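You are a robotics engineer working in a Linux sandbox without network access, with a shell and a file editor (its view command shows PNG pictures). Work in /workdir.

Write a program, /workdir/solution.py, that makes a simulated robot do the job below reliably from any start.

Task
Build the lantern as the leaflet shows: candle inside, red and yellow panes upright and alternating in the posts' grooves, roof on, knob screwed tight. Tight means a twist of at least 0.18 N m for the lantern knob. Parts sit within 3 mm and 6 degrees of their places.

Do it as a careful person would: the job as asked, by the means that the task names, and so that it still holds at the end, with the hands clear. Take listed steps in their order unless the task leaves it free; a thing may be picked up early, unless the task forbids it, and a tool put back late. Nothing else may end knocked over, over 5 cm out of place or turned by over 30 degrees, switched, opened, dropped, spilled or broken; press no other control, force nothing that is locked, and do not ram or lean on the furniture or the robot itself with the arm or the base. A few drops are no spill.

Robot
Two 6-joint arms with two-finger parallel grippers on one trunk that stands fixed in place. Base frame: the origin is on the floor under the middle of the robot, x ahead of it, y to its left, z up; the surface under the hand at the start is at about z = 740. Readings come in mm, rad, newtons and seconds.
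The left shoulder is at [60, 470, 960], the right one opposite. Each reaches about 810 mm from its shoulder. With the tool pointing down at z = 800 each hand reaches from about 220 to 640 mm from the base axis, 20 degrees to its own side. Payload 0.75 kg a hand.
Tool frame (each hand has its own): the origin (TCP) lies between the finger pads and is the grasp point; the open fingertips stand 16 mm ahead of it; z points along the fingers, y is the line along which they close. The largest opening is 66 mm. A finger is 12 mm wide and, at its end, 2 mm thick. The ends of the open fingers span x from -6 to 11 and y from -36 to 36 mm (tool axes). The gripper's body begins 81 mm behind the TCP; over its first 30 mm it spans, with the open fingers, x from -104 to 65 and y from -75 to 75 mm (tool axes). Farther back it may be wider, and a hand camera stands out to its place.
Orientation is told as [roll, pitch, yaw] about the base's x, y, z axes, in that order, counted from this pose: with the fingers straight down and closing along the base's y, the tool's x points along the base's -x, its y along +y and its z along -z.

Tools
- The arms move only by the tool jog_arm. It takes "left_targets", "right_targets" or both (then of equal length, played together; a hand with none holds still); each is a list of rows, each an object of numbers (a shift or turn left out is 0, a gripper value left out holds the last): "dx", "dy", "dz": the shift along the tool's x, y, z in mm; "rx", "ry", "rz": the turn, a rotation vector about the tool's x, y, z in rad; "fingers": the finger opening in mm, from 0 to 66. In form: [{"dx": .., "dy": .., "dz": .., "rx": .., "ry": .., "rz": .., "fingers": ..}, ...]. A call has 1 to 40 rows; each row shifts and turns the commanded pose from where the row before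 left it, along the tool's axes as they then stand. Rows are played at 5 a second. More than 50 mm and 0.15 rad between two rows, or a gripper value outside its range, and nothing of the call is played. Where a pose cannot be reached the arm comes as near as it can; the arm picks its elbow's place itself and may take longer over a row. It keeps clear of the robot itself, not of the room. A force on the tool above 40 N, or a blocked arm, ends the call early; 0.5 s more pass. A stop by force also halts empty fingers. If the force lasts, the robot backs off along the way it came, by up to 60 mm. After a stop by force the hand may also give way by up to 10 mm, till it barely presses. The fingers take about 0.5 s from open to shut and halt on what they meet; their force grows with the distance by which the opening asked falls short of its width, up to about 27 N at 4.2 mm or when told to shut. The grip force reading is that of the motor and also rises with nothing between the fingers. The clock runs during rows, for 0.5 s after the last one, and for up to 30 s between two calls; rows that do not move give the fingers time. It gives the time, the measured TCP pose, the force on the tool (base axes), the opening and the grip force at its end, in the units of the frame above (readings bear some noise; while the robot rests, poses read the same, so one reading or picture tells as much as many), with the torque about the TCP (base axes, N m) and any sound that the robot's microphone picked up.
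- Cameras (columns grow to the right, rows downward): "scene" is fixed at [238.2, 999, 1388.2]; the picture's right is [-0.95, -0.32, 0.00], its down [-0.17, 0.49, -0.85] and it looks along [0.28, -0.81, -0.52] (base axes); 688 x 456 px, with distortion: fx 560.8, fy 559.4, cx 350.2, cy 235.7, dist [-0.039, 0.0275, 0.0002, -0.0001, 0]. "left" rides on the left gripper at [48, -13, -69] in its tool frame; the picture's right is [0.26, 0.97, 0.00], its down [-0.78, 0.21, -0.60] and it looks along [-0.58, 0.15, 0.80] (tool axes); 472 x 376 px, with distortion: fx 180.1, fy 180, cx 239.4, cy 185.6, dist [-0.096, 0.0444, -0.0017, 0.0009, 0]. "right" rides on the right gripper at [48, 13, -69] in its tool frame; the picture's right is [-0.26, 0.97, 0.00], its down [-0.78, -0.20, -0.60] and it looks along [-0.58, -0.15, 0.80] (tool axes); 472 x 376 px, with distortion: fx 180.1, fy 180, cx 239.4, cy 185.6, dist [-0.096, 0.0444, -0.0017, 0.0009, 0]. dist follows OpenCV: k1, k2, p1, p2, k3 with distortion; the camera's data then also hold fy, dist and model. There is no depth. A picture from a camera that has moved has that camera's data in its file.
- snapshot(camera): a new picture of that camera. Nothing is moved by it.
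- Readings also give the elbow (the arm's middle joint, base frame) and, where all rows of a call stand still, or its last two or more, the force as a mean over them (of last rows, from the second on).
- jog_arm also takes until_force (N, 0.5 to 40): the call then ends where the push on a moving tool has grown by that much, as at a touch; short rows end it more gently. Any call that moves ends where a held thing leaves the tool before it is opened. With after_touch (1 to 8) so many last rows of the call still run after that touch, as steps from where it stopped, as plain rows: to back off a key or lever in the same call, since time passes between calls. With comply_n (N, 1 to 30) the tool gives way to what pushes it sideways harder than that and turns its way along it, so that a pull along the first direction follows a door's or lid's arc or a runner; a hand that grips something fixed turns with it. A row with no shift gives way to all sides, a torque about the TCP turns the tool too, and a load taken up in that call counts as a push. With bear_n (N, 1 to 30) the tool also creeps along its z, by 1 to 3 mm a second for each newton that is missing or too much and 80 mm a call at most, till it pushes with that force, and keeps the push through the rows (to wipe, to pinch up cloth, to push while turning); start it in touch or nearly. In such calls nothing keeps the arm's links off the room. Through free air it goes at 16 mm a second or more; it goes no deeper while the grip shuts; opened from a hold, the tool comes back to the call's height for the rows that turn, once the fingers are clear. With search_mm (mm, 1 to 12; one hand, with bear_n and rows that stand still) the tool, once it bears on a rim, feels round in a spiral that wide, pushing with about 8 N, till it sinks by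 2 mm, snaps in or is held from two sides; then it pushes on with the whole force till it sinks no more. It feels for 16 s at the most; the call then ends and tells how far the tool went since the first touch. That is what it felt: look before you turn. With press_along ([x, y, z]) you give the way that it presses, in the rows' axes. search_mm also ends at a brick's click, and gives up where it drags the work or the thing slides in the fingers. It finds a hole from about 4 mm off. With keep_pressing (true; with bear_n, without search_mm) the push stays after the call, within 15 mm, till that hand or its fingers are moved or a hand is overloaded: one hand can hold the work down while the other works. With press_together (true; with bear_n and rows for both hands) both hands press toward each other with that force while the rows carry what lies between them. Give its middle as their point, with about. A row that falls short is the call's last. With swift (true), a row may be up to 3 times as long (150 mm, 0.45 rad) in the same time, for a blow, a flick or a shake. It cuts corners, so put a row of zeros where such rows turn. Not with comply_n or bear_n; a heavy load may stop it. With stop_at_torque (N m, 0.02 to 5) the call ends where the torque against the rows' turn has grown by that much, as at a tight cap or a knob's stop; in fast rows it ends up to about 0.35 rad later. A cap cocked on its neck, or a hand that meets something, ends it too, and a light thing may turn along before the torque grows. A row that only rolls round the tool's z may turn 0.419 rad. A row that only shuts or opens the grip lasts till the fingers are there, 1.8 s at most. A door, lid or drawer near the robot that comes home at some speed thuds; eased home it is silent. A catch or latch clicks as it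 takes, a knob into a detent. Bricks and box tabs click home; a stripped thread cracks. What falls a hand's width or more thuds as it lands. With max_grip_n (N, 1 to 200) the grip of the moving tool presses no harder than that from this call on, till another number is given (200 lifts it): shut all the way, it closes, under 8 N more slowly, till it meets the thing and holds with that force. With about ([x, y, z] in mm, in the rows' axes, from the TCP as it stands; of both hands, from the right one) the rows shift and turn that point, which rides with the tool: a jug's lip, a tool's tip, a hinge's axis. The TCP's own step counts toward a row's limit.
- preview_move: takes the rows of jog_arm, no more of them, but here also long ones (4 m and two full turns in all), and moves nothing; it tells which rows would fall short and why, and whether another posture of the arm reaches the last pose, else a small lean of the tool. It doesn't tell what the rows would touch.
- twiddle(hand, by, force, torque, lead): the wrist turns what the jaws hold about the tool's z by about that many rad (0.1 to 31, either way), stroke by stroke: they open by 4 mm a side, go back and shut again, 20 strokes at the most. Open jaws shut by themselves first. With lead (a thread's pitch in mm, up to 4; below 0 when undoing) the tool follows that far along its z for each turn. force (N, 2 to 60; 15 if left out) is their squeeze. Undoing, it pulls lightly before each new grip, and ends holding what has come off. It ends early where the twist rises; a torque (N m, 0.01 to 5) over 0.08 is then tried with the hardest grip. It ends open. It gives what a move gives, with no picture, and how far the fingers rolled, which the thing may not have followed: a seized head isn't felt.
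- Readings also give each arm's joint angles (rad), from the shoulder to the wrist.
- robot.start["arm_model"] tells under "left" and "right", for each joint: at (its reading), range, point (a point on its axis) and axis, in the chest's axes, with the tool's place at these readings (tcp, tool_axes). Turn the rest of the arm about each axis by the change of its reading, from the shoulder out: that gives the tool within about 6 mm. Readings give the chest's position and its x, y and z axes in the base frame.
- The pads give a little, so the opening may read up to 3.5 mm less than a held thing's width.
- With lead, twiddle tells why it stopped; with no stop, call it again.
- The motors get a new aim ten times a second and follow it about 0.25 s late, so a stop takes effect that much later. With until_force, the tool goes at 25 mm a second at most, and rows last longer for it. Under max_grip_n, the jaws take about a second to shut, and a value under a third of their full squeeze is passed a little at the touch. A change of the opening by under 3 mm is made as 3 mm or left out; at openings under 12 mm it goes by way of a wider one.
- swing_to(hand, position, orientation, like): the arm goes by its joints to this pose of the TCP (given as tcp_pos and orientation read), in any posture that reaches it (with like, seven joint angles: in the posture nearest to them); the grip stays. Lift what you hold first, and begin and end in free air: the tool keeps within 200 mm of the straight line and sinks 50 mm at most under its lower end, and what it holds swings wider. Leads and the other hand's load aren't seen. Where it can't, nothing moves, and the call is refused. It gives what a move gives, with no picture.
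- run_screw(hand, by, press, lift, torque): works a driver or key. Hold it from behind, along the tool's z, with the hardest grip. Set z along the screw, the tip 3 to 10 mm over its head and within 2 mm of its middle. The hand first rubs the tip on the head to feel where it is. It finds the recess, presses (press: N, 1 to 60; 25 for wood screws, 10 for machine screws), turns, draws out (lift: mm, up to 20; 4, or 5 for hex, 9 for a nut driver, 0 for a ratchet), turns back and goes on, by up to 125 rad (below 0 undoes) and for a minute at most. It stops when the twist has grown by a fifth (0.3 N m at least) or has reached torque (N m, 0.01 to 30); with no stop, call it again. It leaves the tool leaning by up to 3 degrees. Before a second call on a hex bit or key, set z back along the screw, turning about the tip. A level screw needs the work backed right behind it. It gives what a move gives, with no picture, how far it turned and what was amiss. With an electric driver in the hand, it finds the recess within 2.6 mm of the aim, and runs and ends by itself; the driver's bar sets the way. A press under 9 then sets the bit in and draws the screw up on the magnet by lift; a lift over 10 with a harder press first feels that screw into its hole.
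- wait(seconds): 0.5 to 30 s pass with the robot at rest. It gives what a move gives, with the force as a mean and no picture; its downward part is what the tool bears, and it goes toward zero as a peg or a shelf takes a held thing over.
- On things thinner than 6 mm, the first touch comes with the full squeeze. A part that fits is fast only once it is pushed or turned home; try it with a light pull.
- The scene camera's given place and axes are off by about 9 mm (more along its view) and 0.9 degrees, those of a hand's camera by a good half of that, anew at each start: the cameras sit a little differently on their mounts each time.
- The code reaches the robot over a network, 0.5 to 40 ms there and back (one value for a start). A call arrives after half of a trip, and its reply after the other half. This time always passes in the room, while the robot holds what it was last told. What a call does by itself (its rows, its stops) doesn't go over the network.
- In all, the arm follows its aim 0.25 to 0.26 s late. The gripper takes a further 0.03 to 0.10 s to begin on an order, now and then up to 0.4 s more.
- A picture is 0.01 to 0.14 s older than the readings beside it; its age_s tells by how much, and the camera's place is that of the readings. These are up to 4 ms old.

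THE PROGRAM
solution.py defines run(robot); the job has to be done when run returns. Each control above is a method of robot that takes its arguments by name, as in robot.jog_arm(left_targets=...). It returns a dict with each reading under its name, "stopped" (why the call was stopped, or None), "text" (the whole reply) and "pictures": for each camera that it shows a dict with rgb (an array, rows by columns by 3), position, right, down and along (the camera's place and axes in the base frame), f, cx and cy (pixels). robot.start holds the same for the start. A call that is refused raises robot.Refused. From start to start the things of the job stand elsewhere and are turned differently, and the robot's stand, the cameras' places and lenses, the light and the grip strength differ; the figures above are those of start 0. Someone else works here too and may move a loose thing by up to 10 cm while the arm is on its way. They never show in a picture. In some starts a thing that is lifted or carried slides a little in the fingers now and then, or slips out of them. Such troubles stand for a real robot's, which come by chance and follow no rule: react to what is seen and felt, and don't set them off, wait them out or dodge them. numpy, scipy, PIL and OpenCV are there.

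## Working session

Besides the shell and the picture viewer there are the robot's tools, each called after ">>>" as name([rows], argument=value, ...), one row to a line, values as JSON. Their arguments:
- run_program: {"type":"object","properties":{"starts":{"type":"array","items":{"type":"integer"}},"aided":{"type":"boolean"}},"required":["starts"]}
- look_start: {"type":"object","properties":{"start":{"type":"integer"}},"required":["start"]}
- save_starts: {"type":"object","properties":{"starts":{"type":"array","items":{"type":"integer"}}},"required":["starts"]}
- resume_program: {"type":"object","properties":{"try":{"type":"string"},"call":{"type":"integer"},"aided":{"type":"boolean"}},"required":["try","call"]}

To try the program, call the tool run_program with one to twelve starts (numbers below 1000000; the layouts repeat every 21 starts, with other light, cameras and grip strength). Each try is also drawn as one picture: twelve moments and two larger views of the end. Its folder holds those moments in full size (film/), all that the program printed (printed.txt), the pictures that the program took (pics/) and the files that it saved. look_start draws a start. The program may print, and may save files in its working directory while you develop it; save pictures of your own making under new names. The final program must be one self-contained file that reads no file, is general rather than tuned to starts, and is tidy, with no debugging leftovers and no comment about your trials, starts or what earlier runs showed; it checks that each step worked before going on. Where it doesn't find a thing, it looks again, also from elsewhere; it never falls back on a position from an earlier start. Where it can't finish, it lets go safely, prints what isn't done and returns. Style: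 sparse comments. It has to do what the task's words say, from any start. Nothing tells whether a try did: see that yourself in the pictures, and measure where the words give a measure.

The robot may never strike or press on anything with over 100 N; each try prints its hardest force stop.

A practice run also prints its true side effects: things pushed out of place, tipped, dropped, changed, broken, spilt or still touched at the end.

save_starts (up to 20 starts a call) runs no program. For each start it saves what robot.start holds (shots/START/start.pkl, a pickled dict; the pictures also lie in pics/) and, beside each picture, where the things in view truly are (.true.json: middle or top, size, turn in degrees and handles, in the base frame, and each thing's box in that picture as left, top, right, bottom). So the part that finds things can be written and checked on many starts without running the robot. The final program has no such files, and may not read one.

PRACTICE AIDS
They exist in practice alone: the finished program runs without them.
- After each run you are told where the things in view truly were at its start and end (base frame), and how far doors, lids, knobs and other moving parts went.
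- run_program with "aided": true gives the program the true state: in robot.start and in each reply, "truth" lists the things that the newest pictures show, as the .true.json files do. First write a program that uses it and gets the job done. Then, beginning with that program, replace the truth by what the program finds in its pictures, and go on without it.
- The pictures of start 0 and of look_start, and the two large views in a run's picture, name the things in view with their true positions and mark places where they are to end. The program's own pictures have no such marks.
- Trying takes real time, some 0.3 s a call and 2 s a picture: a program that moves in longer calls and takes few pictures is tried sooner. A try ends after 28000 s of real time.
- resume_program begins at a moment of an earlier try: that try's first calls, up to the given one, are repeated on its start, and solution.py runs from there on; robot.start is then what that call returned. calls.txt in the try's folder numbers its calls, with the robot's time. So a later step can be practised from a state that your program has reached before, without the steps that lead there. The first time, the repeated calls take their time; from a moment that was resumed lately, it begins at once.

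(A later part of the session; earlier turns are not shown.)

View /workdir/runs/029_start24/film.png

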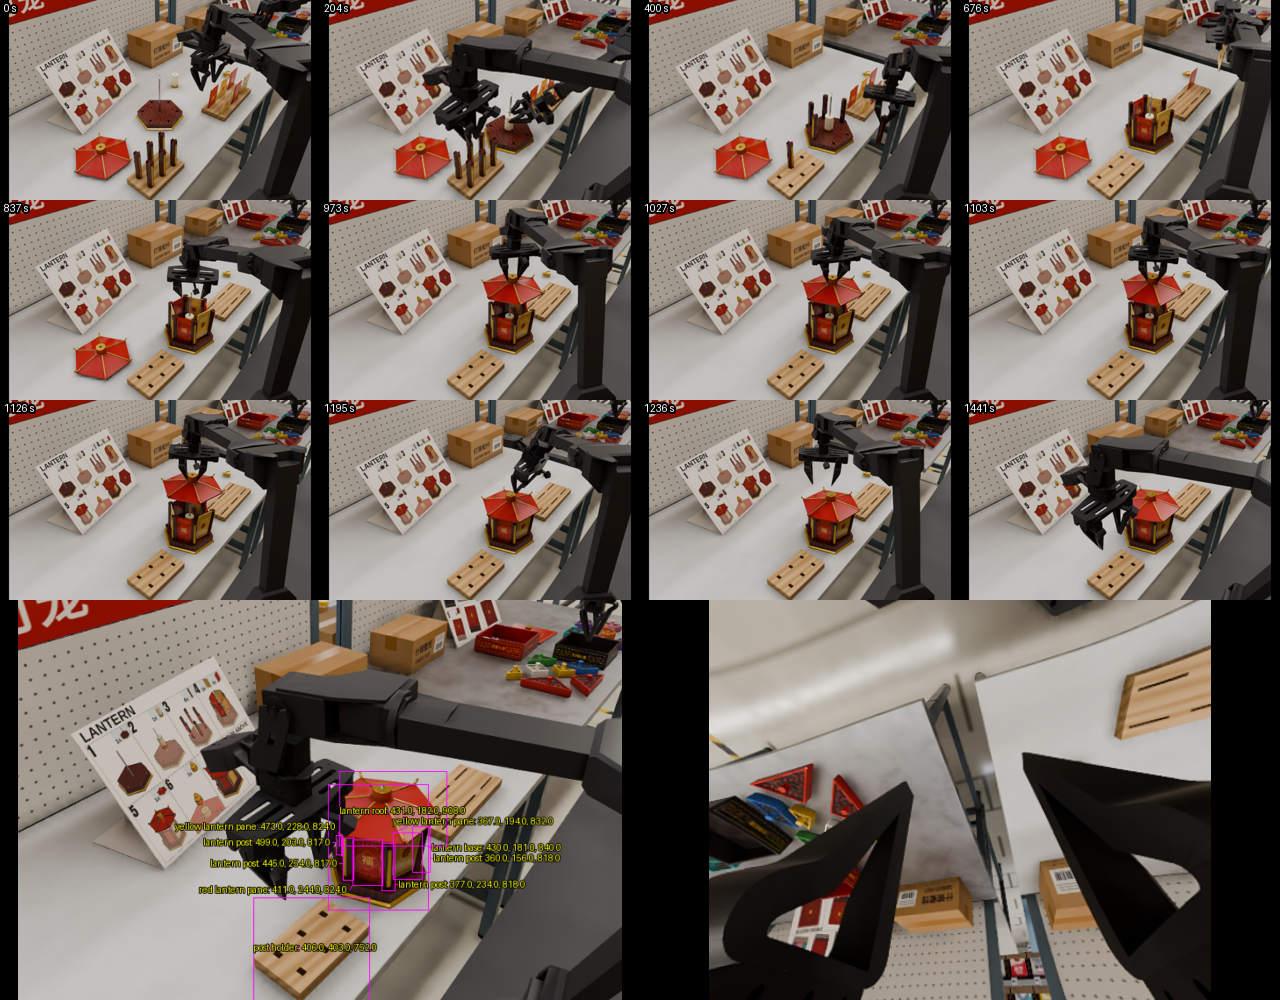

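```bash
cd /workdir && cp solution.py dev/fallback_029.py && cat src/b_shapes.py src/c_vision.py
```

```text
# ---------------------------------------------------------------- the parts

# Colours are relative to the white of the table; ANY stands for one that cannot be foreseen.
WOOD, GOLD, RED, PINE = (.5, .26, .22), (.82, .6, .15), (.8, .16, .1), (.9, .73, .5)
YELLOW, WAX, STEEL = (1.05, .85, .42), (1.13, 1.06, .95), (.7, .68, .65)
BLACK, GREY, ANY = (.05, .03, .03), (.2, .19, .18), (np.nan,) * 3

DECK, ROD_TOP, POST_RING = 29.0, 200.0, 72.0
TENON, POST_TOP = 14.0, 112.0
PANE_WIDTH, PANE_HEIGHT = 62.0, 108.0
CANDLE_HEIGHT, ROOF_HEIGHT = 70.0, 56.0


def lathe(colour, *profile, sides=16, lid=None):
    return [Solid(ring(r0, sides), z0, z1, colour, top=ring(r1, sides), smooth=True, lid=lid)
            for (r0, z0), (r1, z1) in zip(profile, profile[1:])]


BASE = Shape(
    Solid(ring(100, 6), 0, 5.9, GOLD), Solid(ring(92.9, 6), 5.9, DECK, WOOD),
    *lathe(STEEL, (3, DECK), (3, ROD_TOP), sides=12),
    *[Solid(rect(11.7, 7.6, POST_RING), DECK - 1, DECK + .02, BLACK, at=turn(rz(a))) for a in circle(6)])
ROOF = Shape(
    Solid(ring(104, 6), 9, 12, RED), Solid(ring(104, 6), 12, 38, RED, top=ring(17, 6)),
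    *lathe(ANY, (17, 33), (17, ROOF_HEIGHT), sides=24, lid=GOLD),
    *[Solid(rect(14, 5, 105), 3, 16, GOLD, at=turn(rz(a)), mute=True) for a in circle(6)])
POST_RACK = Shape(Solid(rect(100.2, 170), 0, 22.3, PINE))
PANE_RACK = Shape(Solid(rect(270.2, 110), 0, 20.3, PINE))
POST = Shape(*[Solid(section, 0, POST_TOP, WOOD) for section in (
    [(9, -5.2), (9, 5.2), (0, 10.4), (0, -10.4)], [(0, 10.4), (-2.8, 8.8), (0, 4)], [(0, -4), (-2.8, -8.8), (0, -10.4)],
    [(-3.7, -2.5), (-3.7, 2.5), (-6.2, 6.8), (-9, 5.2), (-9, -5.2), (-6.2, -6.8)],
    [(0, -4.6), (0, 4.6), (-3.8, 2.5), (-3.8, -2.5)])],
    Solid(rect(11, 7), 2 - TENON, 0, WOOD), Solid(rect(7.5, 3.5), -TENON, 2 - TENON, WOOD, top=rect(11, 7)))
PANES = {colour: Shape(Solid(rect(PANE_WIDTH, 3), 0, PANE_HEIGHT, colour)) for colour in (RED, YELLOW, ANY)}
CANDLE = Shape(
    *lathe(GOLD, (16.8, 0), (16.8, 15.2)), *lathe(WAX, (16.2, 15.2), (16.2, CANDLE_HEIGHT), lid=(1.15, 1.12, 1.08)),
    *lathe(GREY, (3.7, CANDLE_HEIGHT - 1), (3.7, CANDLE_HEIGHT + .02), sides=12))
KNOB = Shape(*lathe(GOLD, (13.8, 0), (13.8, 18.2), (6.4, 25.5), (7.8, 32), (.6, 40.4)),
             *lathe(BLACK, (3.6, -.02), (3.6, 1), sides=12))
STAND = Shape(Solid(rect(400, 1400, -6), 0, 843, ANY),
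              *[Solid(rect(260, 220, 45, y), 843, 895, ANY) for y in (470, -470)])


def finger_section(side, x0, x1, y0, y1):
    return rect(x1 - x0, y1 - y0, (x0 + x1) / 2, side * (y0 + y1) / 2)


FINGERTIPS = {side: Shape(
    Solid(finger_section(side, -12, 14.4, 3, 14.8), -14, 16, GREY, top=finger_section(side, -1.4, 8.5, .1, 1.6)),
    Solid(finger_section(side, -14, 16, 2, 17), -20, -13, ANY, mute=True)) for side in (1, -1)}
FINGERS = {side: Shape(
    Solid(finger_section(side, -26, 26, 5, 31), -48, 16, ANY, top=finger_section(side, -1.4, 8.5, 0, 1.6)),
    Solid(finger_section(side, -26, 31, 4, 29), -62, -44, ANY, top=finger_section(side, -26, 27, 4, 31)),
    Solid(finger_section(side, -26, 38, -2, 24), -85, -60, ANY)) for side in (1, -1)}
# ---------------------------------------------------------------- pictures

TONE = np.array([[.3, .9, .5], [.4, -.9, .5], [.3, 0, -1]], np.float32)


class View:
    """One picture. T is the camera's pose, free marks the pixels that the fingers do not hide."""

    def __init__(self, picture):
        self.rgb = np.asarray(picture['rgb'])[..., :3]
        self.height, self.width = self.rgb.shape[:2]
        self.f = np.array([picture['f'], picture.get('fy', picture['f'])], float)
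        self.centre = np.array([picture['cx'], picture['cy']], float)
        self.dist = np.asarray(picture.get('dist', np.zeros(5)), float)
        u, _, v = np.linalg.svd(np.c_[picture['right'], picture['down'], picture['along']])
        self.told = tf(picture['position'], u @ v)
        self.T = self.told
        pixels = self.rgb.reshape(-1, 3)[::7].astype(float)
        bright = pixels.max(1)
        pale = pixels[(pixels.min(1) > .75 * bright) & (bright >= np.percentile(bright, 70))]
        white = np.median(pale, 0) if len(pale) > 50 else np.full(3, 200.0)
        self.img = (self.rgb / np.maximum(white, 120)).astype(np.float32)
        self.tone = self.img @ TONE
        self.free = np.ones((self.height, self.width), bool)
        self.blurs, self.outlines, self.camera, self.reading = {}, {}, None, None

    def blurred(self, blur):
        if blur not in self.blurs:
            self.blurs[blur] = cv2.GaussianBlur(self.tone, (0, 0), blur)
        return self.blurs[blur]

    def project(self, X):
        P = apply(inv(self.T), X)
        z = np.maximum(P[..., 2], 1.0)
        x, y = P[..., 0] / z, P[..., 1] / z
        r = np.minimum(x * x + y * y, 4)
        k1, k2, p1, p2, k3 = self.dist
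        g = 1 + r * (k1 + r * (k2 + r * k3))
        uv = np.stack([x * g + 2 * p1 * x * y + p2 * (r + 2 * x * x),
                       y * g + p1 * (r + 2 * y * y) + 2 * p2 * x * y], -1)
        return np.where(P[..., 2:] > 10, uv * self.f + self.centre, -1e4)

    def rays(self, uv):
        K = np.array([[self.f[0], 0, self.centre[0]], [0, self.f[1], self.centre[1]], [0, 0, 1]])
        xy = cv2.undistortPointsIter(np.asarray(uv, float).reshape(-1, 1, 2), K, self.dist, None, None, (3, 30, 1e-4))
        return np.c_[xy[:, 0], np.ones(len(xy))] @ self.T[:3, :3].T

    def sees(self, uv):
        u, v = uv[..., 0], uv[..., 1]
        inside = (u > 3) & (u < self.width - 4) & (v > 3) & (v < self.height - 4)
        return inside & self.free[np.clip(v + .5, 0, self.height - 1).astype(int),
                                  np.clip(u + .5, 0, self.width - 1).astype(int)]

    def render(self, scene):
        """The depth and the colour that a scene would have in this picture."""
        us, vs = np.arange(1, self.width + 2, 3), np.arange(1, self.height + 2, 3)
        layers = np.column_stack(cast(scene, self.T[:3, 3], self.rays(grid(us, vs)))).astype(np.float32)
        image = layers.reshape(len(us), len(vs), 4).swapaxes(0, 1).repeat(3, 0).repeat(3, 1)[:self.height, :self.width]
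        return image[..., 0], image[..., 1:]

    def hide(self, scene):
        self.free = self.free & (cv2.erode(self.render(scene)[0], np.ones((7, 7))) > 1e8)

    def hide_balls(self, B):
        mask = np.zeros(self.free.shape, np.uint8)
        depth = apply(inv(self.T), B[:, :3])[:, 2]
        for uv, z, r in zip(self.project(B[:, :3]), depth, B[:, 3]):
            if z > r and np.abs(uv).max() < 1500:
                cv2.circle(mask, tuple(np.round(uv).astype(int).tolist()), int(1.15 * r / z * self.f[0] + 3), 1, -1)
        self.free = self.free & (mask == 0)

    def sees_past(self, B, X):
        """Which points are in the picture and not in line with one of some balls."""
        to_balls = B[:, :3] - self.T[:3, 3]
        misses = norm(to_balls)[:, None] ** 2 - (to_balls @ unit(X - self.T[:3, 3]).T) ** 2
        return self.sees(self.project(X)) & (misses > (1.15 * B[:, 3:] + 6) ** 2).all(0)

    def slopes(self, X):
        """Pixels per mm of shift along each room axis: points x 2 x 3."""
        return np.stack([self.project(X + d) - self.project(X - d) for d in np.eye(3) * .01], -1) * 50


def sample(image, uv):
    maps = uv.reshape(len(uv), -1, 2).astype(np.float32)
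    parts = [cv2.remap(image, m[..., 0], m[..., 1], cv2.INTER_LINEAR, borderMode=cv2.BORDER_REPLICATE)
             for m in np.array_split(maps, len(maps) // 30000 + 1)]
    return np.concatenate(parts).reshape(uv.shape[:-1] + image.shape[2:])


class Outline:
    """The visible edge points of a shape, with the step in colour that is due across each."""

    def __init__(self, view, shape, T, others=(), gap=2.5):
        eye = view.T[:3, 3]
        origin = (eye - T[:3, 3]) @ T[:3, :3]
        front1, front2 = (((origin - shape.a) * n).sum(1) > 0 for n in (shape.n1, shape.n2))
        edge = np.flatnonzero(np.where(shape.smooth, front1 ^ front2, front1 | front2))
        a, b = unit(shape.a[edge] - origin), unit(shape.b[edge] - origin)
        pixels = norm(a - b) * view.f[0]
        count = np.clip(np.round(pixels / gap), pixels > .8, 80).astype(int)
        t = (np.arange(count.sum()) - np.repeat(np.cumsum(count) - count, count) + .5) / np.repeat(count, count)
        edge = np.repeat(edge, count)
        near, far = norm(shape.a[edge] - origin), norm(shape.b[edge] - origin)
        t = t * near / (t * near + (1 - t) * far)
        X = shape.a[edge] + t[:, None] * (shape.b[edge] - shape.a[edge])
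        keep = view.sees(view.project(apply(T, X)))
        edge, X, t = edge[keep], X[keep], t[keep]
        W = apply(T, X)
        uv, ray = view.project(W), W - eye
        along = unit(shape.b[edge] - shape.a[edge]) @ T[:3, :3].T
        side = unit(np.cross(ray, along)) * norm(ray)[:, None] / view.f[0]
        outward = (shape.n1[edge] + shape.n2[edge]) @ T[:3, :3].T * .03
        hit, colour = cast([(shape, T), *others], eye,
                           np.vstack([ray + outward] + [ray + k * side for k in (.7, -.7, 2, -2)]))
        colour = colour.reshape(5, len(ray), 3)
        step = (colour[1] - colour[2]) @ TONE
        normal = unit(view.project(W + .1 * along) - uv)[:, ::-1] * [-1, 1]
        normal *= np.sign(((view.project(W + side) - uv) * normal).sum(1))[:, None]
        clean = np.nan_to_num(norm(colour[3] - colour[1]) + norm(colour[4] - colour[2]), nan=9) < .25
        keep = ((1 - hit[:len(ray)]) * norm(ray) < .3) & (np.nan_to_num(norm(step)) > .11)
        self.edge, self.t, self.X, self.uv, self.normal, self.step, self.clean = (
            v[keep] for v in (edge, t, X, uv, normal, step, clean))
        self.found, self.weight = self.uv, np.zeros(len(self.uv))

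    def __len__(self):
        return len(self.uv)

    def agreement(self, view, uv, blur, pick=slice(None)):
        """How well the steps show at uv (trials x points x 2), from 0 to 1 for each trial."""
        image = view.blurred(blur)
        normal, step = self.normal[pick] * blur, self.step[pick]
        seen = sample(image, uv + normal) - sample(image, uv - normal)
        along = (seen * unit(step)).sum(-1)
        return (np.clip(along / (.35 * norm(step)), 0, 1) * np.clip(along / (norm(seen) + 1e-6), 0, 1)
                * view.sees(uv)).mean(-1)

    def match(self, view, reach, around=None):
        """Finds each point's step within reach pixels along its normal."""
        around = self.uv if around is None else around
        s = np.arange(-reach - 1.5, reach + 1.51, .5)
        tangent = self.normal[:, ::-1] * [1, -1]
        uv = (around[:, None, None] + s[None, :, None, None] * self.normal[:, None, None]
              + np.array([-1., 0, 1])[None, None, :, None] * tangent[:, None, None])
        profile = sample(view.tone, uv).mean(2)
        seen, s = profile[:, 3:] - profile[:, :-3], (s[3:] + s[:-3]) / 2
        along = np.einsum('nsc,nc->ns', seen, unit(self.step))
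        strength = np.minimum(along, .5 * norm(self.step)[:, None]) * np.clip(along / (norm(seen) + 1e-6), 0, 1)
        peak = (along[:, 1:-1] >= along[:, :-2]) & (along[:, 1:-1] > along[:, 2:])
        score = np.where(peak, strength[:, 1:-1] * (1 - .5 * (s[1:-1] / (reach + .5)) ** 2), 0)
        i, j = np.arange(len(self)), score.argmax(1) + 1
        a, b, c = along[i, j - 1], along[i, j], along[i, j + 1]
        offset = s[j] + .25 * np.clip((a - c) / np.minimum(a - 2 * b + c, -1e-6), -1, 1)
        self.found = around + offset[:, None] * self.normal
        self.weight = np.clip((score[i, j - 1] - .025) / .06, 0, 1) * np.where(self.clean, 1, .3) * view.sees(self.found)

    def misses(self, view, T):
        return ((view.project(apply(T, self.X)) - self.found) * self.normal).sum(1)

    def fit(self, view, T):
        good = (self.weight > 0) & (np.abs(self.misses(view, T)) < 1)
        return np.average(good, weights=np.minimum(norm(self.step), .5) * np.where(self.clean, 1, .4))


# ---------------------------------------------------------------- what is known

class Belief:
    """One Gaussian over the arms' errors and the poses of all things, in named blocks."""

    def __init__(self):
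        self.x, self.P, self.blocks = np.zeros(0), np.zeros((0, 0)), {}

    def reset(self, name, sigma):
        if name not in self.blocks:
            self.blocks[name] = np.arange(len(sigma)) + len(self.x)
            self.x, self.P = np.pad(self.x, (0, len(sigma))), np.pad(self.P, (0, len(sigma)))
        i = self.blocks[name]
        self.x[i] = self.P[i, :] = self.P[:, i] = 0
        self.loosen(name, sigma)

    def loosen(self, name, sigma, basis=None):
        i = self.blocks[name]
        root = np.diag(sigma) if basis is None else basis * sigma
        self.P[np.ix_(i, i)] += root @ root.T

    def __getitem__(self, name):
        return self.x[self.blocks[name]]

    def slopes(self, pose, names):
        """The twist of pose() per unit of each state."""
        J, start = np.zeros((6, len(self.x))), pose()
        for i in np.concatenate([self.blocks[n] for n in names]):
            if self.P[i, i] > 0:
                self.x[i] += 1e-5
                moved = pose()
                self.x[i] -= 1e-5
                S = moved[:3, :3] @ start[:3, :3].T
                J[:, i] = np.r_[moved[:3, 3] - start[:3, 3], S[2, 1], S[0, 2], S[1, 0]] * 1e5
        return J


class Body:
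    """A thing whose pose is that of its holder (None for the room), a seat on it and a small unknown rest."""

    def __init__(self, belief, name, shape):
        self.belief, self.name, self.shape = belief, name, shape
        self.holder = self.seat = self.grasp = self.home = None
        self.fit, self.points, self.missing, self.tumbled = 0.0, 0, False, False

    def put(self, holder, seat, sigma=np.zeros(6)):
        self.holder, self.seat = holder, seat
        self.belief.reset(self.name, sigma)

    def loosen(self, sigma, frame):
        """Adds doubt along and about the axes of a frame in the room."""
        F = inv(self.pose()) @ frame
        R = F[:3, :3]
        self.belief.loosen(self.name, sigma, np.block([[R, np.cross(F[:3, 3], R.T).T], [np.zeros((3, 3)), R]]))

    def middle(self):
        return apply(self.pose(), self.shape.middle)

    def root(self):
        """The body that bears this one and is itself in a hand or on the table."""
        return self.holder.root() if isinstance(self.holder, Body) else self

    def local(self):
        d = self.belief[self.name]
        return self.seat @ tf(d[:3], mat(d[3:]))

    def pose(self):
        return self.local() if self.holder is None else self.holder.pose() @ self.local()

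    def names(self):
        return [self.name] + ([] if self.holder is None else self.holder.names())

    def seen(self, fit=.6, points=12):
        return self.fit >= fit and self.points >= points


def relative_slopes(belief, camera, body, camera_slopes):
    """Twist of the body against the camera, about the body's origin, per unit of each state."""
    J = belief.slopes(body.pose, body.names()) - camera_slopes
    J[:3] -= np.cross(camera_slopes[3:].T, body.pose()[:3, 3] - camera.pose()[:3, 3]).T
    return J


def twist_slopes(view, T, X, pivot=None):
    """Pixels per unit of twist of the pose T about its origin or a pivot: points x 2 x 6."""
    W = apply(T, X)
    A = view.slopes(W)
    return np.concatenate([A, np.cross((W - (T[:3, 3] if pivot is None else pivot))[:, None], A)], 2)


def search(parts, spread, effort=1.0):
    """The (score, twist) that lays some (view, outline, slopes) best on their pictures; spread is its covariance."""
    total = sum(len(outline) for _, outline, _ in parts)
    pick = slice(None, None, total // 120 + 1)
    values, vectors = np.linalg.eigh(spread)
    root = vectors * np.sqrt(np.maximum(values, 0))
    Bs = [A[pick] @ root for _, _, A in parts]
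    B = np.concatenate(Bs)
    sharpness = np.einsum('nck,ncl->kl', B, B) / len(B)
    rng = np.random.default_rng(0)
    mean, cov = np.zeros(6), np.eye(6) * 1.4
    for count, blur in ((2500, 2.2), (700, 1.7), (400, 1.3), (300, 1.0)):
        trials = np.vstack([mean, rng.multivariate_normal(mean, cov, int(count * effort))])
        score = sum(outline.agreement(view, outline.uv[pick] + np.moveaxis(B @ trials.T, 2, 0), blur, pick) * len(outline)
                    for (view, outline, _), B in zip(parts, Bs)) / total
        order = np.argsort(.004 * (trials ** 2).sum(1) - score)
        mean = trials[order[0]]
        near = trials[order[:int(25 * effort ** .5)]] - mean
        cov = np.linalg.inv(np.linalg.inv(near.T @ near / len(near) + np.eye(6) * 1e-3) + sharpness / (1.5 * blur) ** 2)
    return score[order[0]], root @ mean


def absorb(belief, view, camera, bodies, backdrop):
    """Updates the belief with the edges of the bodies in one picture, leaving out those that do not fit."""
    x0, bodies = belief.x.copy(), list(bodies)
    while bodies:
        belief.x = x0.copy()
        H, outlines = fit_edges(belief, view, camera, bodies, backdrop)
        for body in bodies:
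            outline = outlines.get(body)
            body.points = len(outline) if outline else 0
            body.fit = outline.fit(view, body.pose()) if outline else 0.0
        bad = [b for b in outlines if b.fit < .45]
        if not bad:
            P = np.linalg.solve(np.eye(len(H)) + belief.P @ H, belief.P)
            belief.P = (P + P.T) / 2
            view.outlines = outlines
            return
        worst = min(b.fit for b in bad)
        bodies = [b for b in outlines if b.fit >= min(.45, worst + .15)]
    belief.x = x0
    view.T = camera.pose()


def fit_edges(belief, view, camera, bodies, backdrop):
    x0, n = belief.x.copy(), len(belief.x)
    H, outlines = np.zeros((n, n)), {}
    for stage in range(3):
        view.T = camera.pose()
        scene = {b: (b.shape, b.pose()) for b in [*backdrop, *bodies]}
        camera_slopes = belief.slopes(camera.pose, camera.names())
        outlines, slopes = {}, {}
        for body in bodies:
            outline = Outline(view, *scene[body], [v for b, v in scene.items() if b is not body])
            if len(outline) < 8:
                continue
            J = relative_slopes(belief, camera, body, camera_slopes)
            around, reach = None, (3, 2.5, 1.5)[stage]
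            if stage == 0:
                A, spread = twist_slopes(view, body.pose(), outline.X), J @ belief.P @ J.T
                if np.einsum('nck,kl,ncl->', A, spread, A) / len(A) > 1.5 ** 2:
                    around = outline.uv + A @ search([(view, outline, A)], spread)[1]
            outline.match(view, reach, around)
            outlines[body], slopes[body] = outline, J
        for step in range(3):
            H, g = np.zeros((n, n)), np.zeros(n)
            for body, outline in outlines.items():
                T = body.pose()
                A = np.einsum('nc,nck->nk', outline.normal, twist_slopes(view, T, outline.X))
                miss = outline.misses(view, T)
                # The points of one edge share much of their error.
                w = outline.weight / (.3 ** 2 + .2 ** 2 * np.bincount(outline.edge)[outline.edge])
                if stage or step:
                    w = w / (1 + (miss / (1.5, .8, .5)[stage]) ** 2)
                H += slopes[body].T @ (A.T @ (w[:, None] * A)) @ slopes[body]
                g += slopes[body].T @ (A.T @ (w * miss))
            belief.x = x0 + np.linalg.solve(np.eye(n) + belief.P @ H, belief.P @ (H @ (belief.x - x0) - g))
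            view.T = camera.pose()
    return H, outlines
```

```bash
cd /workdir && cat src/g_plans.py; sed -n 95,243p src/d_arm.py
```

```text
# ---------------------------------------------------------------- choosing how to carry a thing

class Hold:
    """A way to pinch a thing: the tool's pose in the thing's frame. Only a final hold serves to put it down."""

    def __init__(self, point, heading, tilt, width, cost=0.0, final=True, short=0.0):
        self.pose = leaning(point, heading, np.radians(tilt)) @ tf(-PINCH - short * UP)
        self.tilt, self.width, self.cost, self.final = tilt, width, cost, final
        self.opening = min(width + 20 - 2 * short, 66)

    def fits(self, opening):
        return max(self.width - 4.5, .7) < opening < self.width + 3.5

    def balls(self, opening):
        B = hand_balls(opening)
        return np.c_[apply(self.pose, B[:, :3]), B[:, 3]]


class Handling:
    """The holds for a kind of thing, which looks the same after each of so many equal turns.

    The rescues are further holds with which to pick it up after a fall."""

    def __init__(self, holds, spins, level=False, rescues=()):
        self.holds, self.spins, self.level, self.rescues = holds, turns(spins), level, list(rescues)

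    @lru_cache(None)
    def passes(self, given):
        """The (cost, hold, spin) with which the other hand can take the thing over."""
        options, A = [], given.balls(given.width)
        for hold in () if self.level else self.holds:
            B = np.vstack([hold.balls(hold.width), hold.balls(hold.opening)])
            for spin in self.spins[::max(len(self.spins) // 8, 1)]:
                gaps = cdist(A[:, :3], apply(spin, B[:, :3])) - A[:, 3:] - B[:, 3]
                fingers, hands = gaps.min(), gaps[np.ix_(A[:, 3] > 11, B[:, 3] > 11)].min()
                if fingers > 5 and hands > 20:
                    options.append((hold.cost + (max(45 - hands, 0) / 25) ** 2 + (max(11 - fingers, 0) / 3) ** 2, hold, spin))
        return options


class Grasp:
    """One hand's turn at a thing. If it takes over from the other hand, meeting is where that one holds it."""

    def __init__(self, arm, hold, spin):
        self.arm, self.hold, self.spin, self.meeting = arm, hold, spin, None


class Plan:
    def __init__(self, cost, body, grasps, target=None):
        self.cost, self.body, self.grasps, self.target = cost, body, grasps, target

    def __lt__(self, other):
        return self.cost < other.cost


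def cheapest(plans):
    return min((plan for plan in plans if plan), default=None)


def axis_holds(height, width, tilts, headings=(0,), **options):
    return [Hold((0, 0, height), heading, tilt, width, cost, **options)
            for tilt, cost in tilts.items() for heading in headings]


BASE_HANDLING = Handling(axis_holds(
    ROD_TOP - 26, 6, {0: .3, -15: .2, 20: .5, -30: 0, -45: 0, -60: .3, -75: 1, 40: 1.5, 60: 2.5, 75: 3},
    circle(3) / 6), 6, level=True)
ROOF_HANDLING = Handling(axis_holds(
    47, 34, {0: 0, -15: .4, 15: .4, -30: 1, 30: 1, -42: 2, 42: 2}, circle(3) / 6), 6, level=True)
CANDLE_HANDLING = Handling(
    axis_holds(36, 32, {60: .3, 72: .6}) + axis_holds(28, 32, {60: .6, 72: .9})
    + axis_holds(58, 32, {sign * tilt: tilt / 150 for tilt in (0, 25, 42, 48, 54, 60, 66, 72) for sign in (1, -1)}), 72,
    rescues=[hold for height in (10, 28, 58) for hold in axis_holds(
        height, 32, dict.fromkeys((90, -90, 115, -115, 135, -135, 180)[:4 if height > 10 else 7], 1), final=False)])
KNOB_HANDLING = Handling(
    [Hold((-PINCH[0], 0, 10), 0, 0, 28)]
    + axis_holds(9, 28, {90: 0, -90: 0, 110: .3, -110: .3, 130: .8, -128: .8, 70: .5, -70: .5, 180: 0}, final=False)
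    + axis_holds(9, 28, {sign * tilt: 2 for tilt in (60, 80, 100, 120, 140) for sign in (1, -1)}, final=False, short=3.5)
    + axis_holds(11, 28, {25: .3, -25: .3, 45: .6, -38: .6}, final=False), 48)
POST_HANDLING = Handling(
    [Hold((0, 0, POST_TOP - 18), np.pi / 2 + k * SIXTH, tilt, 18, (tilt / 25) ** 2 + (k % 3 > 0))
     for k in range(6) for tilt in (0, -15, 15, -30, 30)]
    + axis_holds(20, 18, {90: 2, -90: 2, 125: 2, -125: 2}, np.pi / 2 + circle(6), final=False), 1,
    rescues=[Hold((0, 0, height), k * SIXTH / 2, tilt, 18 if k % 2 else 20, abs(height - 50) / 40 + abs(abs(tilt) - 90) / 50, False)
             for k in range(12) for height in (14, 50, 72, 98) for tilt in (90, -90, 65, -65, 115, -115, 135, -135, 45, -45)])
PANE_TOP_HOLDS = [Hold((3, 0, PANE_HEIGHT - 16), heading, tilt, 3, cost) for heading, tilt, cost in (
    (0, 0, 0), (0, -12, 0), (0, -25, .6), (0, -38, 1.5), (np.pi, 22, .6), (np.pi, 35, 1.2))]
PANE_HANDLING = Handling(PANE_TOP_HOLDS + [
    Hold((-19, 0, height), heading, tilt, 3, cost, final=False) for heading, tilt, height, cost in (
        (0, 78, 72, 0), (0, 70, 70, .3), (0, 85, 78, .3), (0, 60, 70, .6), (0, 45, 85, 1),
        (np.pi, -60, 80, .5), (np.pi, -45, 85, .8))], 2,
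    rescues=[Hold((0, -5 - abs(abs(tilt) - 90) / 14, height), np.sign(tilt) * np.pi / 2, tilt, PANE_WIDTH,
                  abs(height - 45) / 40 + abs(abs(tilt) - 90) / 20, False)
             for height in (12, 30, 54, 96) for tilt in (90, -90, 70, -70, 110, -110, 50, -50, 130, -130)]
    + [Hold((x, 0, height), 0, tilt, 3, 1, False) for x, height, tilt in (
        (0, 16, 180), (0, 16, 150), (0, 16, -150), (-19, 25, 90), (19, 25, -90), (-19, 25, 125), (19, 25, -125))])

MEETING_TURNS = Rotation.from_euler('yxz', grid(circle(16), (-.35, 0, .35), (-.5, 0, .5))).as_matrix()
MEETING_PLACES = grid((330, 400, 470), (-110, 0, 110), (960, 1040))


def taking(G):
    return np.stack([G @ lift(-50), G @ lift(-22), G, lift(25) @ G], -3)


def placing(G, entry):
    return np.stack([lift(entry + 20) @ G, lift(entry / 2) @ G, G, G @ lift(-35)], -3)


class Planner(Rescue):
    def first_grasps(self, space, body, handling):
        if body.holder is space.arm:
            yield Plan(0, body, [body.grasp])
        holds = handling.holds + (handling.rescues if body.holder is None and body.tumbled else [])
        for hold in () if body.holder in self.arms else holds:
            G = body.pose() @ handling.spins @ hold.pose
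            slope = np.abs(G[:, 2, 1])
            options = space.ranked(taking(G), hold.opening, np.where(slope > .45, np.inf, hold.cost + 6 * slope))
            open_above = ((cost, k) for cost, k in options
                          if all(space.room(lift(h) @ G[k], HAND_BALLS) > 4 for h in (12, 36, 48, 60, 75)))
            for cost, k in islice(open_above, 6 if handling.level else 1):
                yield Plan(cost + self.mishaps[space.arm, hold], body, [Grasp(space.arm, hold, handling.spins[k])])

    def meeting(self, spaces, body, giver, taker):
        """The (cost, pose) of the thing in the air at which it passes most easily from hand to hand."""
        tools = {giver.arm: giver.hold.pose, taker.arm: taker.spin @ taker.hold.pose}
        across = apply(tools[self.left], (0, 0, -HAND)) - apply(tools[self.right], (0, 0, -HAND))
        R = MEETING_TURNS @ Rotation.align_vectors([(0, 1, 0)], [across])[0].as_matrix()
        M = np.tile(np.eye(4), (len(MEETING_PLACES), len(R), 1, 1))
        M[..., :3, :3], M[..., :3, 3] = R, MEETING_PLACES[:, None] - R @ giver.hold.pose[:3, 3]
        M = M.reshape(-1, 4, 4)
        guess, best = (1 - M[:, 2, 2]) / 2, (np.inf, None)
        ways = {arm: np.stack([M @ G @ lift(-55), M @ G], 1) for arm, G in tools.items()}
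        postures = {arm: arm.solve(way.reshape(-1, 4, 4)).reshape(-1, 2, 6) for arm, way in ways.items()}
        for Q in postures.values():
            guess = guess + np.maximum(strain(Q[:, 0]), strain(Q[:, 1]))
        for k in np.argsort(guess)[:60]:
            if guess[k] >= best[0] - .2:
                break
            if spaces[giver.arm].gaps(np.pad(apply(M[k], body.shape.points), ((0, 0), (0, 1)))).min() > 25:
                cost = guess[k] + sum(spaces[arm].tightness(postures[arm][k], ways[arm][k], 45, 30) for arm in tools)
                best = min(best, (cost, M[k]), key=first)
        return best

    def can_carry(self, space, body, grasp, target, entry):
        G = body.pose() @ grasp.spin @ grasp.hold.pose
        start = G if body.holder is grasp.arm else lift(25) @ G
        ends = grasp.arm.solve(np.array([start, lift(entry + 20) @ target @ grasp.hold.pose]))
        route = Route(space, grasp.hold.width, self.bulk(body, G), level=True)
        return np.isfinite(ends).all() and route.find(*ends, 25) is not None

    def choose(self, bodies, handling, targets, entry=None, costs=0.0):
        """The easiest plan to bring one of some like things to one of the targets, if need be from hand to hand.

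        With an entry the targets are seats that begin to engage at that height, else places on the table."""
        without = {body: {arm: Space(self, arm, [body], alone=True) for arm in self.arms} for body in [None, *bodies]}
        queue = sorted(plan for space in without[None].values() for body in bodies
                       for plan in self.first_grasps(space, body, handling))
        done, best = set(), Plan(np.inf, None, [])
        while queue and queue[0].cost < best.cost - .2:
            plan = heappop(queue)
            body, last, after = plan.body, plan.grasps[-1], without[plan.body]
            if (last.arm, last.hold) in done:
                continue
            if len(plan.grasps) > 1 and last.meeting is None:
                more, last.meeting = self.meeting(after, body, plan.grasps[-2], last)
                heappush(queue, Plan(plan.cost + more, body, plan.grasps))
                continue
            if not handling.level:
                done.add((last.arm, last.hold))
            if last.hold.final or entry is None:
                ways = placing(np.array(targets) @ last.hold.pose, entry or 10)
                for cost, k in after[last.arm].ranked(ways, last.hold.width + 12, plan.cost + costs, best.cost):
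                    if not handling.level or self.can_carry(after[last.arm], body, last, targets[k], entry or 10):
                        best = Plan(cost, body, plan.grasps, targets[k])
                        break
            for cost, hold, spin in handling.passes(last.hold) if len(plan.grasps) < 3 else ():
                taker = Grasp(self.other(last.arm), hold, spin)
                heappush(queue, Plan(plan.cost + 3 + cost + self.mishaps[taker.arm, hold], body, plan.grasps + [taker]))
        return best if best.grasps else None

    def pose_at(self, q):
        return self.stand() @ self.chain(q + self.belief[self.name + ' zeros'] + self.belief[self.name + ' jitter'])

    def pose(self):
        return self.pose_at(self.q)

    def names(self):
        return [self.name + part for part in (' zeros', ' stand', ' jitter')]

    def solve(self, T):
        """The readings at which the tool truly has the pose T."""
        return self.unchain(inv(self.stand()) @ T) - self.belief[self.name + ' zeros'] - self.belief[self.name + ' jitter']

    def joints_for(self, T):
        q = self.solve(T)
        if not within_limits(q):
            raise Trouble(f'the {self.name} arm cannot reach a pose')
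        return q

    def balls(self, q, T, opening, load=()):
        """The arm as balls in the room, with the points of a load given in the tool's frame."""
        B = np.vstack([hand_balls(opening), np.c_[np.reshape(load, (-1, 3)), np.zeros(len(load))]])
        elbow = self.shoulder + rz(q[0]) @ ry(q[1]) @ UPPER_ARM
        links = np.vstack([np.linspace(self.shoulder, elbow, 6), np.linspace(elbow, apply(T, (0, 0, -HAND)), 8)[1:-1]])
        return np.vstack([np.c_[apply(T, B[:, :3]), B[:, 3]], np.c_[links, np.full(len(links), 45)]])

    def read(self, reply):
        q = np.array(reply[self.name + '_joint angles'], float)[[0, 1, 3, 4, 5, 6]] * self.signs
        roll, pitch, yaw = reply[self.name + '_orientation']
        other = self.unchain(tf(reply[self.name + '_tcp_pos'], rz(yaw) @ ry(pitch) @ rx(roll) @ DOWN))
        self.q = (q + other) / 2 if np.abs(other - q).max() < .008 else q
        self.opening = reply[self.name + '_grip_width']
        self.reply = reply
        self.belief.reset(self.name + ' jitter', JITTER)

    def sag(self, q):
        """How far each joint's aim has to lead for the arm's own weight."""
        upper, fore = np.sin(q[1] + .2), np.sin(q[1] + q[2])
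        forearm = rz(q[0]) @ ry(q[1] + q[2])
        load = np.cross(self.chain(q)[:3, 2], -UP)
        pitch, roll, wrist = load @ forearm[:, 1], load @ forearm[:, 2], load @ (forearm @ rz(q[3]))[:, 1]
        return -1e-3 * np.array([0, 14 * upper + 8 * fore + 3 * pitch, 13 * fore + 2 * pitch, 6 * roll, 6 * wrist, 0])

    def aim_for(self, q, way):
        lag = np.where(way > 0, self.lag[0], np.where(way < 0, self.lag[1], self.lag.mean(0)))
        return q + self.sag(q) + way * FRICTION + lag

    def take_over(self):
        """At the start and after a stop, gives the arm an aim that is known, close to where it stands."""
        if self.command is not None:
            return
        self.command = self.q + self.sag(self.q)
        T = self.chain(self.command)
        like = np.insert(self.command * self.signs, 2, 0)
        with suppress(self.robot.Refused):
            self.read(self.robot.swing_to(
                hand=self.name, position=T[:3, 3].tolist(), like=like.tolist(),
                orientation=Rotation.from_matrix(T[:3, :3] @ DOWN).as_euler('xyz').tolist()))

    def send(self, aims, fingers=None, **options):
        """Plays a list of joint aims. Returns why it was stopped, if it was."""
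        self.take_over()
        rows, last = [], self.command
        for aim in aims:
            A, B = self.chain(last), self.chain(aim)
            d = twist(A, B)
            count = int(max(norm(d[:3]) / 46, norm(d[3:]) / .14)) + 1
            for k in range(count):
                step = inv(self.chain(last + (aim - last) * k / count)) @ self.chain(last + (aim - last) * (k + 1) / count)
                rows.append(dict(zip(('dx', 'dy', 'dz', 'rx', 'ry', 'rz'), np.r_[step[:3, 3], rv(step[:3, :3])].tolist())))
            last = aim
        if fingers is not None:
            rows[0]['fingers'] = float(fingers)
        self.command = last
        return self.play(rows, **options)

    def play(self, rows, **options):
        for k in range(0, len(rows), 40):
            reply = self.robot.jog_arm(**{self.name + '_targets': rows[k:k + 40]}, **options)
            self.read(reply)
            if reply['stopped'] or 'out of reach' in reply['text']:
                self.command = None
                return reply['stopped'] or 'out of reach'
        return None

    def roll(self, angle, step, **options):
        """Turns the hand about its own axis and nothing else."""
        self.take_over()
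        count = int(abs(angle) / step) + 1
        self.command = self.command + [0, 0, 0, 0, 0, angle]
        self.way[5] = np.sign(angle)
        return self.play([{'rz': float(angle / count)}] * count, **options)

    def follow(self, path, fingers=None, learn=.3, **options):
        """Goes through a list of joint vectors, one a row, leading each joint by its friction."""
        aims, last, way = [], self.q, np.zeros(6)
        for k, q in enumerate(path):
            ahead = path[min(k + 1, len(path) - 1)] - last
            moving = np.abs(ahead) > 1.2e-3
            way = np.where(moving, np.sign(ahead), way)
            last = np.where(moving, q, last)
            aims.append(self.aim_for(q, way))
        start, self.way = self.q, way
        stopped = self.send(aims, fingers, **options)
        if learn and not stopped:
            miss = np.clip(path[-1] - self.q, -.01, .01) * (np.abs(self.q - start) > 3e-3)
            self.lag += learn * miss * np.array([way > 0, way < 0])
        return stopped

    def move(self, poses, step=30, **options):
        """Goes straight from pose to pose, slowing down at the last."""
        line = [self.pose()]
        for T in poses:
            start, d = line[-1], twist(line[-1], T)
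            count = int(max(norm(d[:3]) / step, norm(d[3:]) / .13)) + 1
            line += [between(start, T, (k + 1) / count) for k in range(count)]
        line[-1:] = [between(*line[-2:], share) for share in (.7, .92, 1)]
        path = self.joints_for(np.array(line[1:]))
        if np.abs(np.diff([self.q, *path], axis=0)).max() > .6:
            raise Trouble(f'the wrist of the {self.name} arm would flip')
        return self.follow(path, **options)

    def settle(self, T, point=(0, 0, 0), within=1.0, tries=5, height=2.0):
        """Nudges the tool until its point lies within so many mm, sideways, of where the pose T has it."""
        self.take_over()
        goal = self.joints_for(T)
        for _ in range(tries):
            miss = apply(self.pose_at(goal), point) - apply(self.pose(), point)
            gap = goal - self.q
            if norm(miss[:2]) < within and abs(miss[2]) < height and np.abs(gap).max() < .012:
                return True
            way = np.sign(gap) * (np.abs(gap) > np.array([1, 2, 2.5, 1.5, 2, 5]) * 1e-3)
            aim = np.where(way == 0, self.command,
                           np.where(way == self.way, self.command + .8 * gap, self.aim_for(goal - .2 * gap, way)))
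            self.way = np.where(way == 0, self.way, way)
            if self.send([aim]):
                break
        return False

    def grip(self, opening):
        self.take_over()
        return self.send([self.command] * 3, opening)

    def push(self):
        return self.reply[self.name + '_wrist_force'][2]

    def torque(self):
        return self.reply[self.name + '_moment'][2]
```

```bash
cd /workdir && cat runs/02[678]_start*/out.txt | grep "seated pane" | python3 -c "
import sys,re,numpy as np
A=np.array([[float(x) for x in re.findall(r'-?\d+\.?\d*',l.split('[')[1])] for l in sys.stdin]); np.set_printoptions(precision=2,suppress=True)
print(len(A)); print(np.percentile(A,[0,2,10,50,90,98,100],axis=0))"
cat runs/02[678]_start*/out.txt | grep "seated post" | python3 -c "
import sys,re,numpy as np
A=np.array([[float(x) for x in re.findall(r'-?\d+\.?\d*',l.split('[')[1])] for l in sys.stdin]); np.set_printoptions(precision=2,suppress=True)
print(len(A)); print(np.percentile(A,[0,2,10,50,90,98,100],axis=0))"
grep -A22 "fetch pane" runs/028_start13/out.txt | sed -n 1,48p | cut -c1-130; cat dev/ins.py; ls runs/028_start13/ov | wc -l; ls runs/028_start13/pics 2>/dev/null | wc -l
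```

```text
63
[[ -1.    -2.1   -0.1    0.     0.  ]
 [ -0.6   -1.08   0.     0.     0.  ]
 [ -0.2   -0.6    0.     0.38  24.8 ]
 [  0.     0.     0.5    0.94  74.  ]
 [  0.3    0.5    1.08   1.   100.  ]
 [  0.48   1.05   1.63   1.   107.  ]
 [  0.7    1.8    2.2    1.   112.  ]]
82
[[-2.6  -0.7  -3.8   0.    0.  ]
 [-2.44 -0.64 -2.68  0.33  9.92]
 [-1.69 -0.4  -2.19  0.73 19.1 ]
 [ 0.   -0.1  -1.1   0.9  34.  ]
 [ 0.7   0.    0.    0.97 44.  ]
 [ 1.41  0.2   0.21  1.   54.18]
 [ 1.8   0.5   1.2   1.   66.  ]]
fetch pane 3 2.3 r22 [415.  -1. 769.]
    sight ['pane 3'] 1.0 [0.73]
    sight ['pane 3'] 5 [0.7]
    sight ['pane 3'] 1.0 [0.68]
    sight ['pane 3'] 5 [0.64]
   shut n=232 t=465 err=[-0.1 -0.9  0.3] w=1.7
    sight ['pane 3'] 1.0 [0.98 0.96]
   insp inhand=[-0.3  0.2 -0.1  0.2  0.7 -0.1] fit=0.96/84
   over (0, 0) t=476 tip=[  0.4   0.  117.5] rot=[0.  0.1 0.3] Fz=2.8
   tried    t=478 tip=[ -0.    0.7 105.1] rot=[ 0.   0.1 -0.4] Fz=1.0
   tried    t=479 tip=[ 1.7 -1.2 98. ] rot=[-0.2 -0.2 -0. ] Fz=-1.4
   home     t=482 tip=[-0.8 -1.7  9.2] rot=[-0.3  0.2 -0. ] Fz=3.0
   seated pane 3 [-0.1  0.   0.3] 0.84/51
    watch base:0.00/0 roof:0.00/0 knob:1.00/44 post r:0.96/42 pane r:1.00/15 []
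STEP mount_pane call 246
fetch pane 5 2.8 r22 [342.  80. 769.]
   shut n=252 t=499 err=[ 0.6 -1.3  2. ] w=2.0
    sight ['pane 5'] 1.0 [0.97 0.98]
   insp inhand=[-1.8  0.2 -0.2  0.2  0.1 -0.2] fit=0.98/81
   over (0, 0) t=516 tip=[ -0.2  -2.4 118.1] rot=[-0.1 -0.1  0.1] Fz=2.9
   over (0, 0) t=518 tip=[ -1.5   0.4 117. ] rot=[-0.1  0.2 -0.2] Fz=3.4
   over (0, 0) t=521 tip=[  0.7   1.  116.6] rot=[ 0.1  0.1 -0.1] Fz=3.1
   tried    t=523 tip=[ -0.6  -1.  108.3] rot=[-0.2  0.3  0.1] Fz=2.3
   tried    t=525 tip=[ 0.4  0.6 99.4] rot=[-0.   0.  -0.2] Fz=2.0
   home     t=528 tip=[-1.2 -0.2 11.5] rot=[-0.2  0.2 -0.2] Fz=3.6
   seated pane 5 [-0.3 -1.   0.8] 0.99/71
    watch base:0.00/0 roof:0.00/0 knob:1.00/44 post r:0.96/42 pane r:0.00/0 []
STEP mount_pane call 270
fetch pane 4 3.9 r35 [461.  40. 769.]
   shut n=276 t=545 err=[-1.1  0.  -1. ] w=1.7
    sight ['pane 4'] 1.0 [0.98 0.98]
   insp inhand=[ 1.8 -0.1 -0.2  0.  -0.8 -0.2] fit=0.98/92
   over (0, 0) t=558 tip=[  0.3  -0.  118.5] rot=[ 0.  -0.1  0.1] Fz=3.8
   tried    t=560 tip=[ -0.2  -1.  107.5] rot=[-0.2  0.  -0.1] Fz=2.0
   tried    t=561 tip=[-0.3  0.6 98.2] rot=[-0.1  0.2 -0.3] Fz=2.6
   home     t=564 tip=[0.1 0.6 7.1] rot=[ 0.   0.3 -0.4] Fz=3.0
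   seated pane 4 [-0.1 -0.6  1. ] 0.98/47
    watch base:0.00/0 roof:0.00/0 knob:1.00/8 post r:0.96/41 pane r:1.00/32 []
STEP mount_pane call 290
fetch pane 0 4.0 r-25 [356.  18. 769.]
    sight ['pane 0'] 1.0 [0.73]
    sight ['pane 0'] 5 [0.56]
    sight ['pane 0'] 1.0 [0.66]
    sight ['pane 0'] 5 [0.66]
   shut n=296 t=582 err=[0.1 0.1 1.7] w=1.7
    sight ['pane 0'] 1.0 [1.   0.64]
   insp inhand=[ 0.  -0.5  0.6 -0.3 -0.3 -0.2] fit=0.64/76
   over (0, 0) t=597 tip=[ -1.3   0.8 116.2] rot=[-0.1 -0.1 -0.3] Fz=2.8
"""true tip offsets (seat axes) beside the estimates of out.txt: ins.py RUN t0 t1"""
import sys,pickle,re,numpy as np
run,t0,t1=sys.argv[1],int(sys.argv[2]),int(sys.argv[3])
L=pickle.load(open(f'/workdir/runs/{run}/log.pkl','rb')); J=[(n,r) for n,(c,k,r) in enumerate(L) if 'left_tcp_pos' in r]
base=None; B={}
for n,(c,k,r) in enumerate(L):
    for t in r.get('truth') or ():
        if 'base' in t['name']: base=t
    B[n]=base
for l in open(f'/workdir/runs/{run}/out.txt'):
    if l.startswith('fetch'): name=l.split()[1]; head=l.strip()
    m=re.search(r' t=(\d+) tip=(\[.*?\]) rot=(\[.*?\]) (Fz=\S+)',l)
    if l.startswith('   insp') : insp=l.strip()
    if m and t0<=int(m[1])<=t1:
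        if head: print(head); head=None
        if insp: print('  ',insp); insp=None
        n,r=min(J,key=lambda x:abs(x[1]['time']-int(m[1])-.0)); b=B[n]; H=np.array(r['left_tcp_pos'])
        T=[t for t in r['truth'] if name in t['name'] and 'holder' not in t['name']]
        s=''
        if T:
            t=min(T,key=lambda t:np.linalg.norm(t['centre']-H)); d=np.subtract(t['centre'],b['centre']); a=np.degrees(np.arctan2(d[1],d[0]))-b['yaw']
            pane=name=='pane'; da=((a+(0 if pane else 30))%60)-30; rad=np.hypot(*d[:2])
            s=f"true rad={rad-(62.35 if pane else 72):.1f} tan={np.radians(da)*rad:.1f} z={t['centre'][2]-(824 if pane else 817):.0f} yaw={(t['yaw']-b['yaw']+30)%60-30:.0f} tilt={t['tilt']}"
        print(f"   {l.split()[0]:5s} n={n} {' '.join(m[2].split())} {m[4]} | {s}")
    elif not m and 'insp' not in l: insp=insp if 'insp' in dir() else None
148
0
```

```bash
cd /workdir && mkdir -p tmp && python3 -c "
import cv2,numpy as np
im=cv2.imread('runs/029_start24/film.png'); print(im.shape)
C=[im[60:170,1100:1210],im[260:370,135:245],im[260:370,455:565],im[460:570,135:245],im[460:570,775:885]]
cv2.imwrite('tmp/m.png',np.hstack([cv2.resize(c,None,fx=3,fy=3,interpolation=cv2.INTER_CUBIC) for c in C]))"
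awk '$2>640 && $2<960 {printf "%s:%d%s ", $1,$2,substr($4,1,2)}' runs/029_start24/calls.txt
```

```text
(1000, 1280, 3)
313:640sn 314:652jo 315:652sn 316:654jo 317:654sn 318:656jo 319:657jo 320:658jo 321:660jo 322:665jo 323:665sn 324:672jo 325:672sn 326:674jo 327:674sn 328:676jo 329:677jo 330:678jo 331:680jo 332:687jo 333:687sn 334:687sn 335:691jo 336:691sn 337:693jo 338:694jo 339:696jo 340:698jo 341:698sn 342:698sn 343:702jo 344:702sn 345:704jo 346:706jo 347:707jo 348:709jo 349:710sn 350:710sn 351:713jo 352:713sn 353:715jo 354:717jo 355:718jo 356:722jo 357:723jo 358:724jo 359:724sn 360:728wa 361:731jo 362:731sn 363:737jo 364:737sn 365:740sn 366:751jo 367:751sn 368:753jo 369:753sn 370:755jo 371:756jo 372:758jo 373:767jo 374:769jo 375:769sn 376:775jo 377:775sn 378:777jo 379:777sn 380:779jo 381:780jo 382:781jo 383:783jo 384:792jo 385:792sn 386:792sn 387:802jo 388:804jo 389:808jo 390:808sn 391:812jo 392:814jo 393:816jo 394:819jo 395:820jo 396:822jo 397:822sn 398:826wa 399:829jo 400:829sn 401:835jo 402:835sn 403:837sn 404:844jo 405:844sn 406:846jo 407:846sn 408:848jo 409:848jo 410:850jo 411:851jo 412:860jo 413:861jo 414:861sn 415:861sn 416:863jo 417:865jo 418:867jo 419:869jo 420:870jo 421:872jo 422:873jo 423:873sn 424:875wa 425:876jo 426:876sn 427:879jo 428:879sn 429:882jo 430:882sn 431:883sn 432:888jo 433:888sn 434:889jo 435:889sn 436:891jo 437:893jo 438:894jo 439:897jo 440:897sn 441:897sn 442:900jo 443:902jo 444:903jo 445:905jo 446:907jo 447:908jo 448:910jo 449:910sn 450:911wa 451:913jo 452:913sn 453:916jo 454:916sn 455:920jo 456:920sn 457:920sn 458:925jo 459:925sn 460:927jo 461:927sn 462:929jo 463:930jo 464:932jo 465:935jo 466:935sn 467:935sn 468:938jo 469:938sn 470:938sn 471:941jo 472:941sn 473:941sn 474:945jo 475:947jo 476:948jo 477:950jo 478:952jo 479:955jo 480:957wa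 481:957sn 482:958jo 483:958sn 484:958sn 
```

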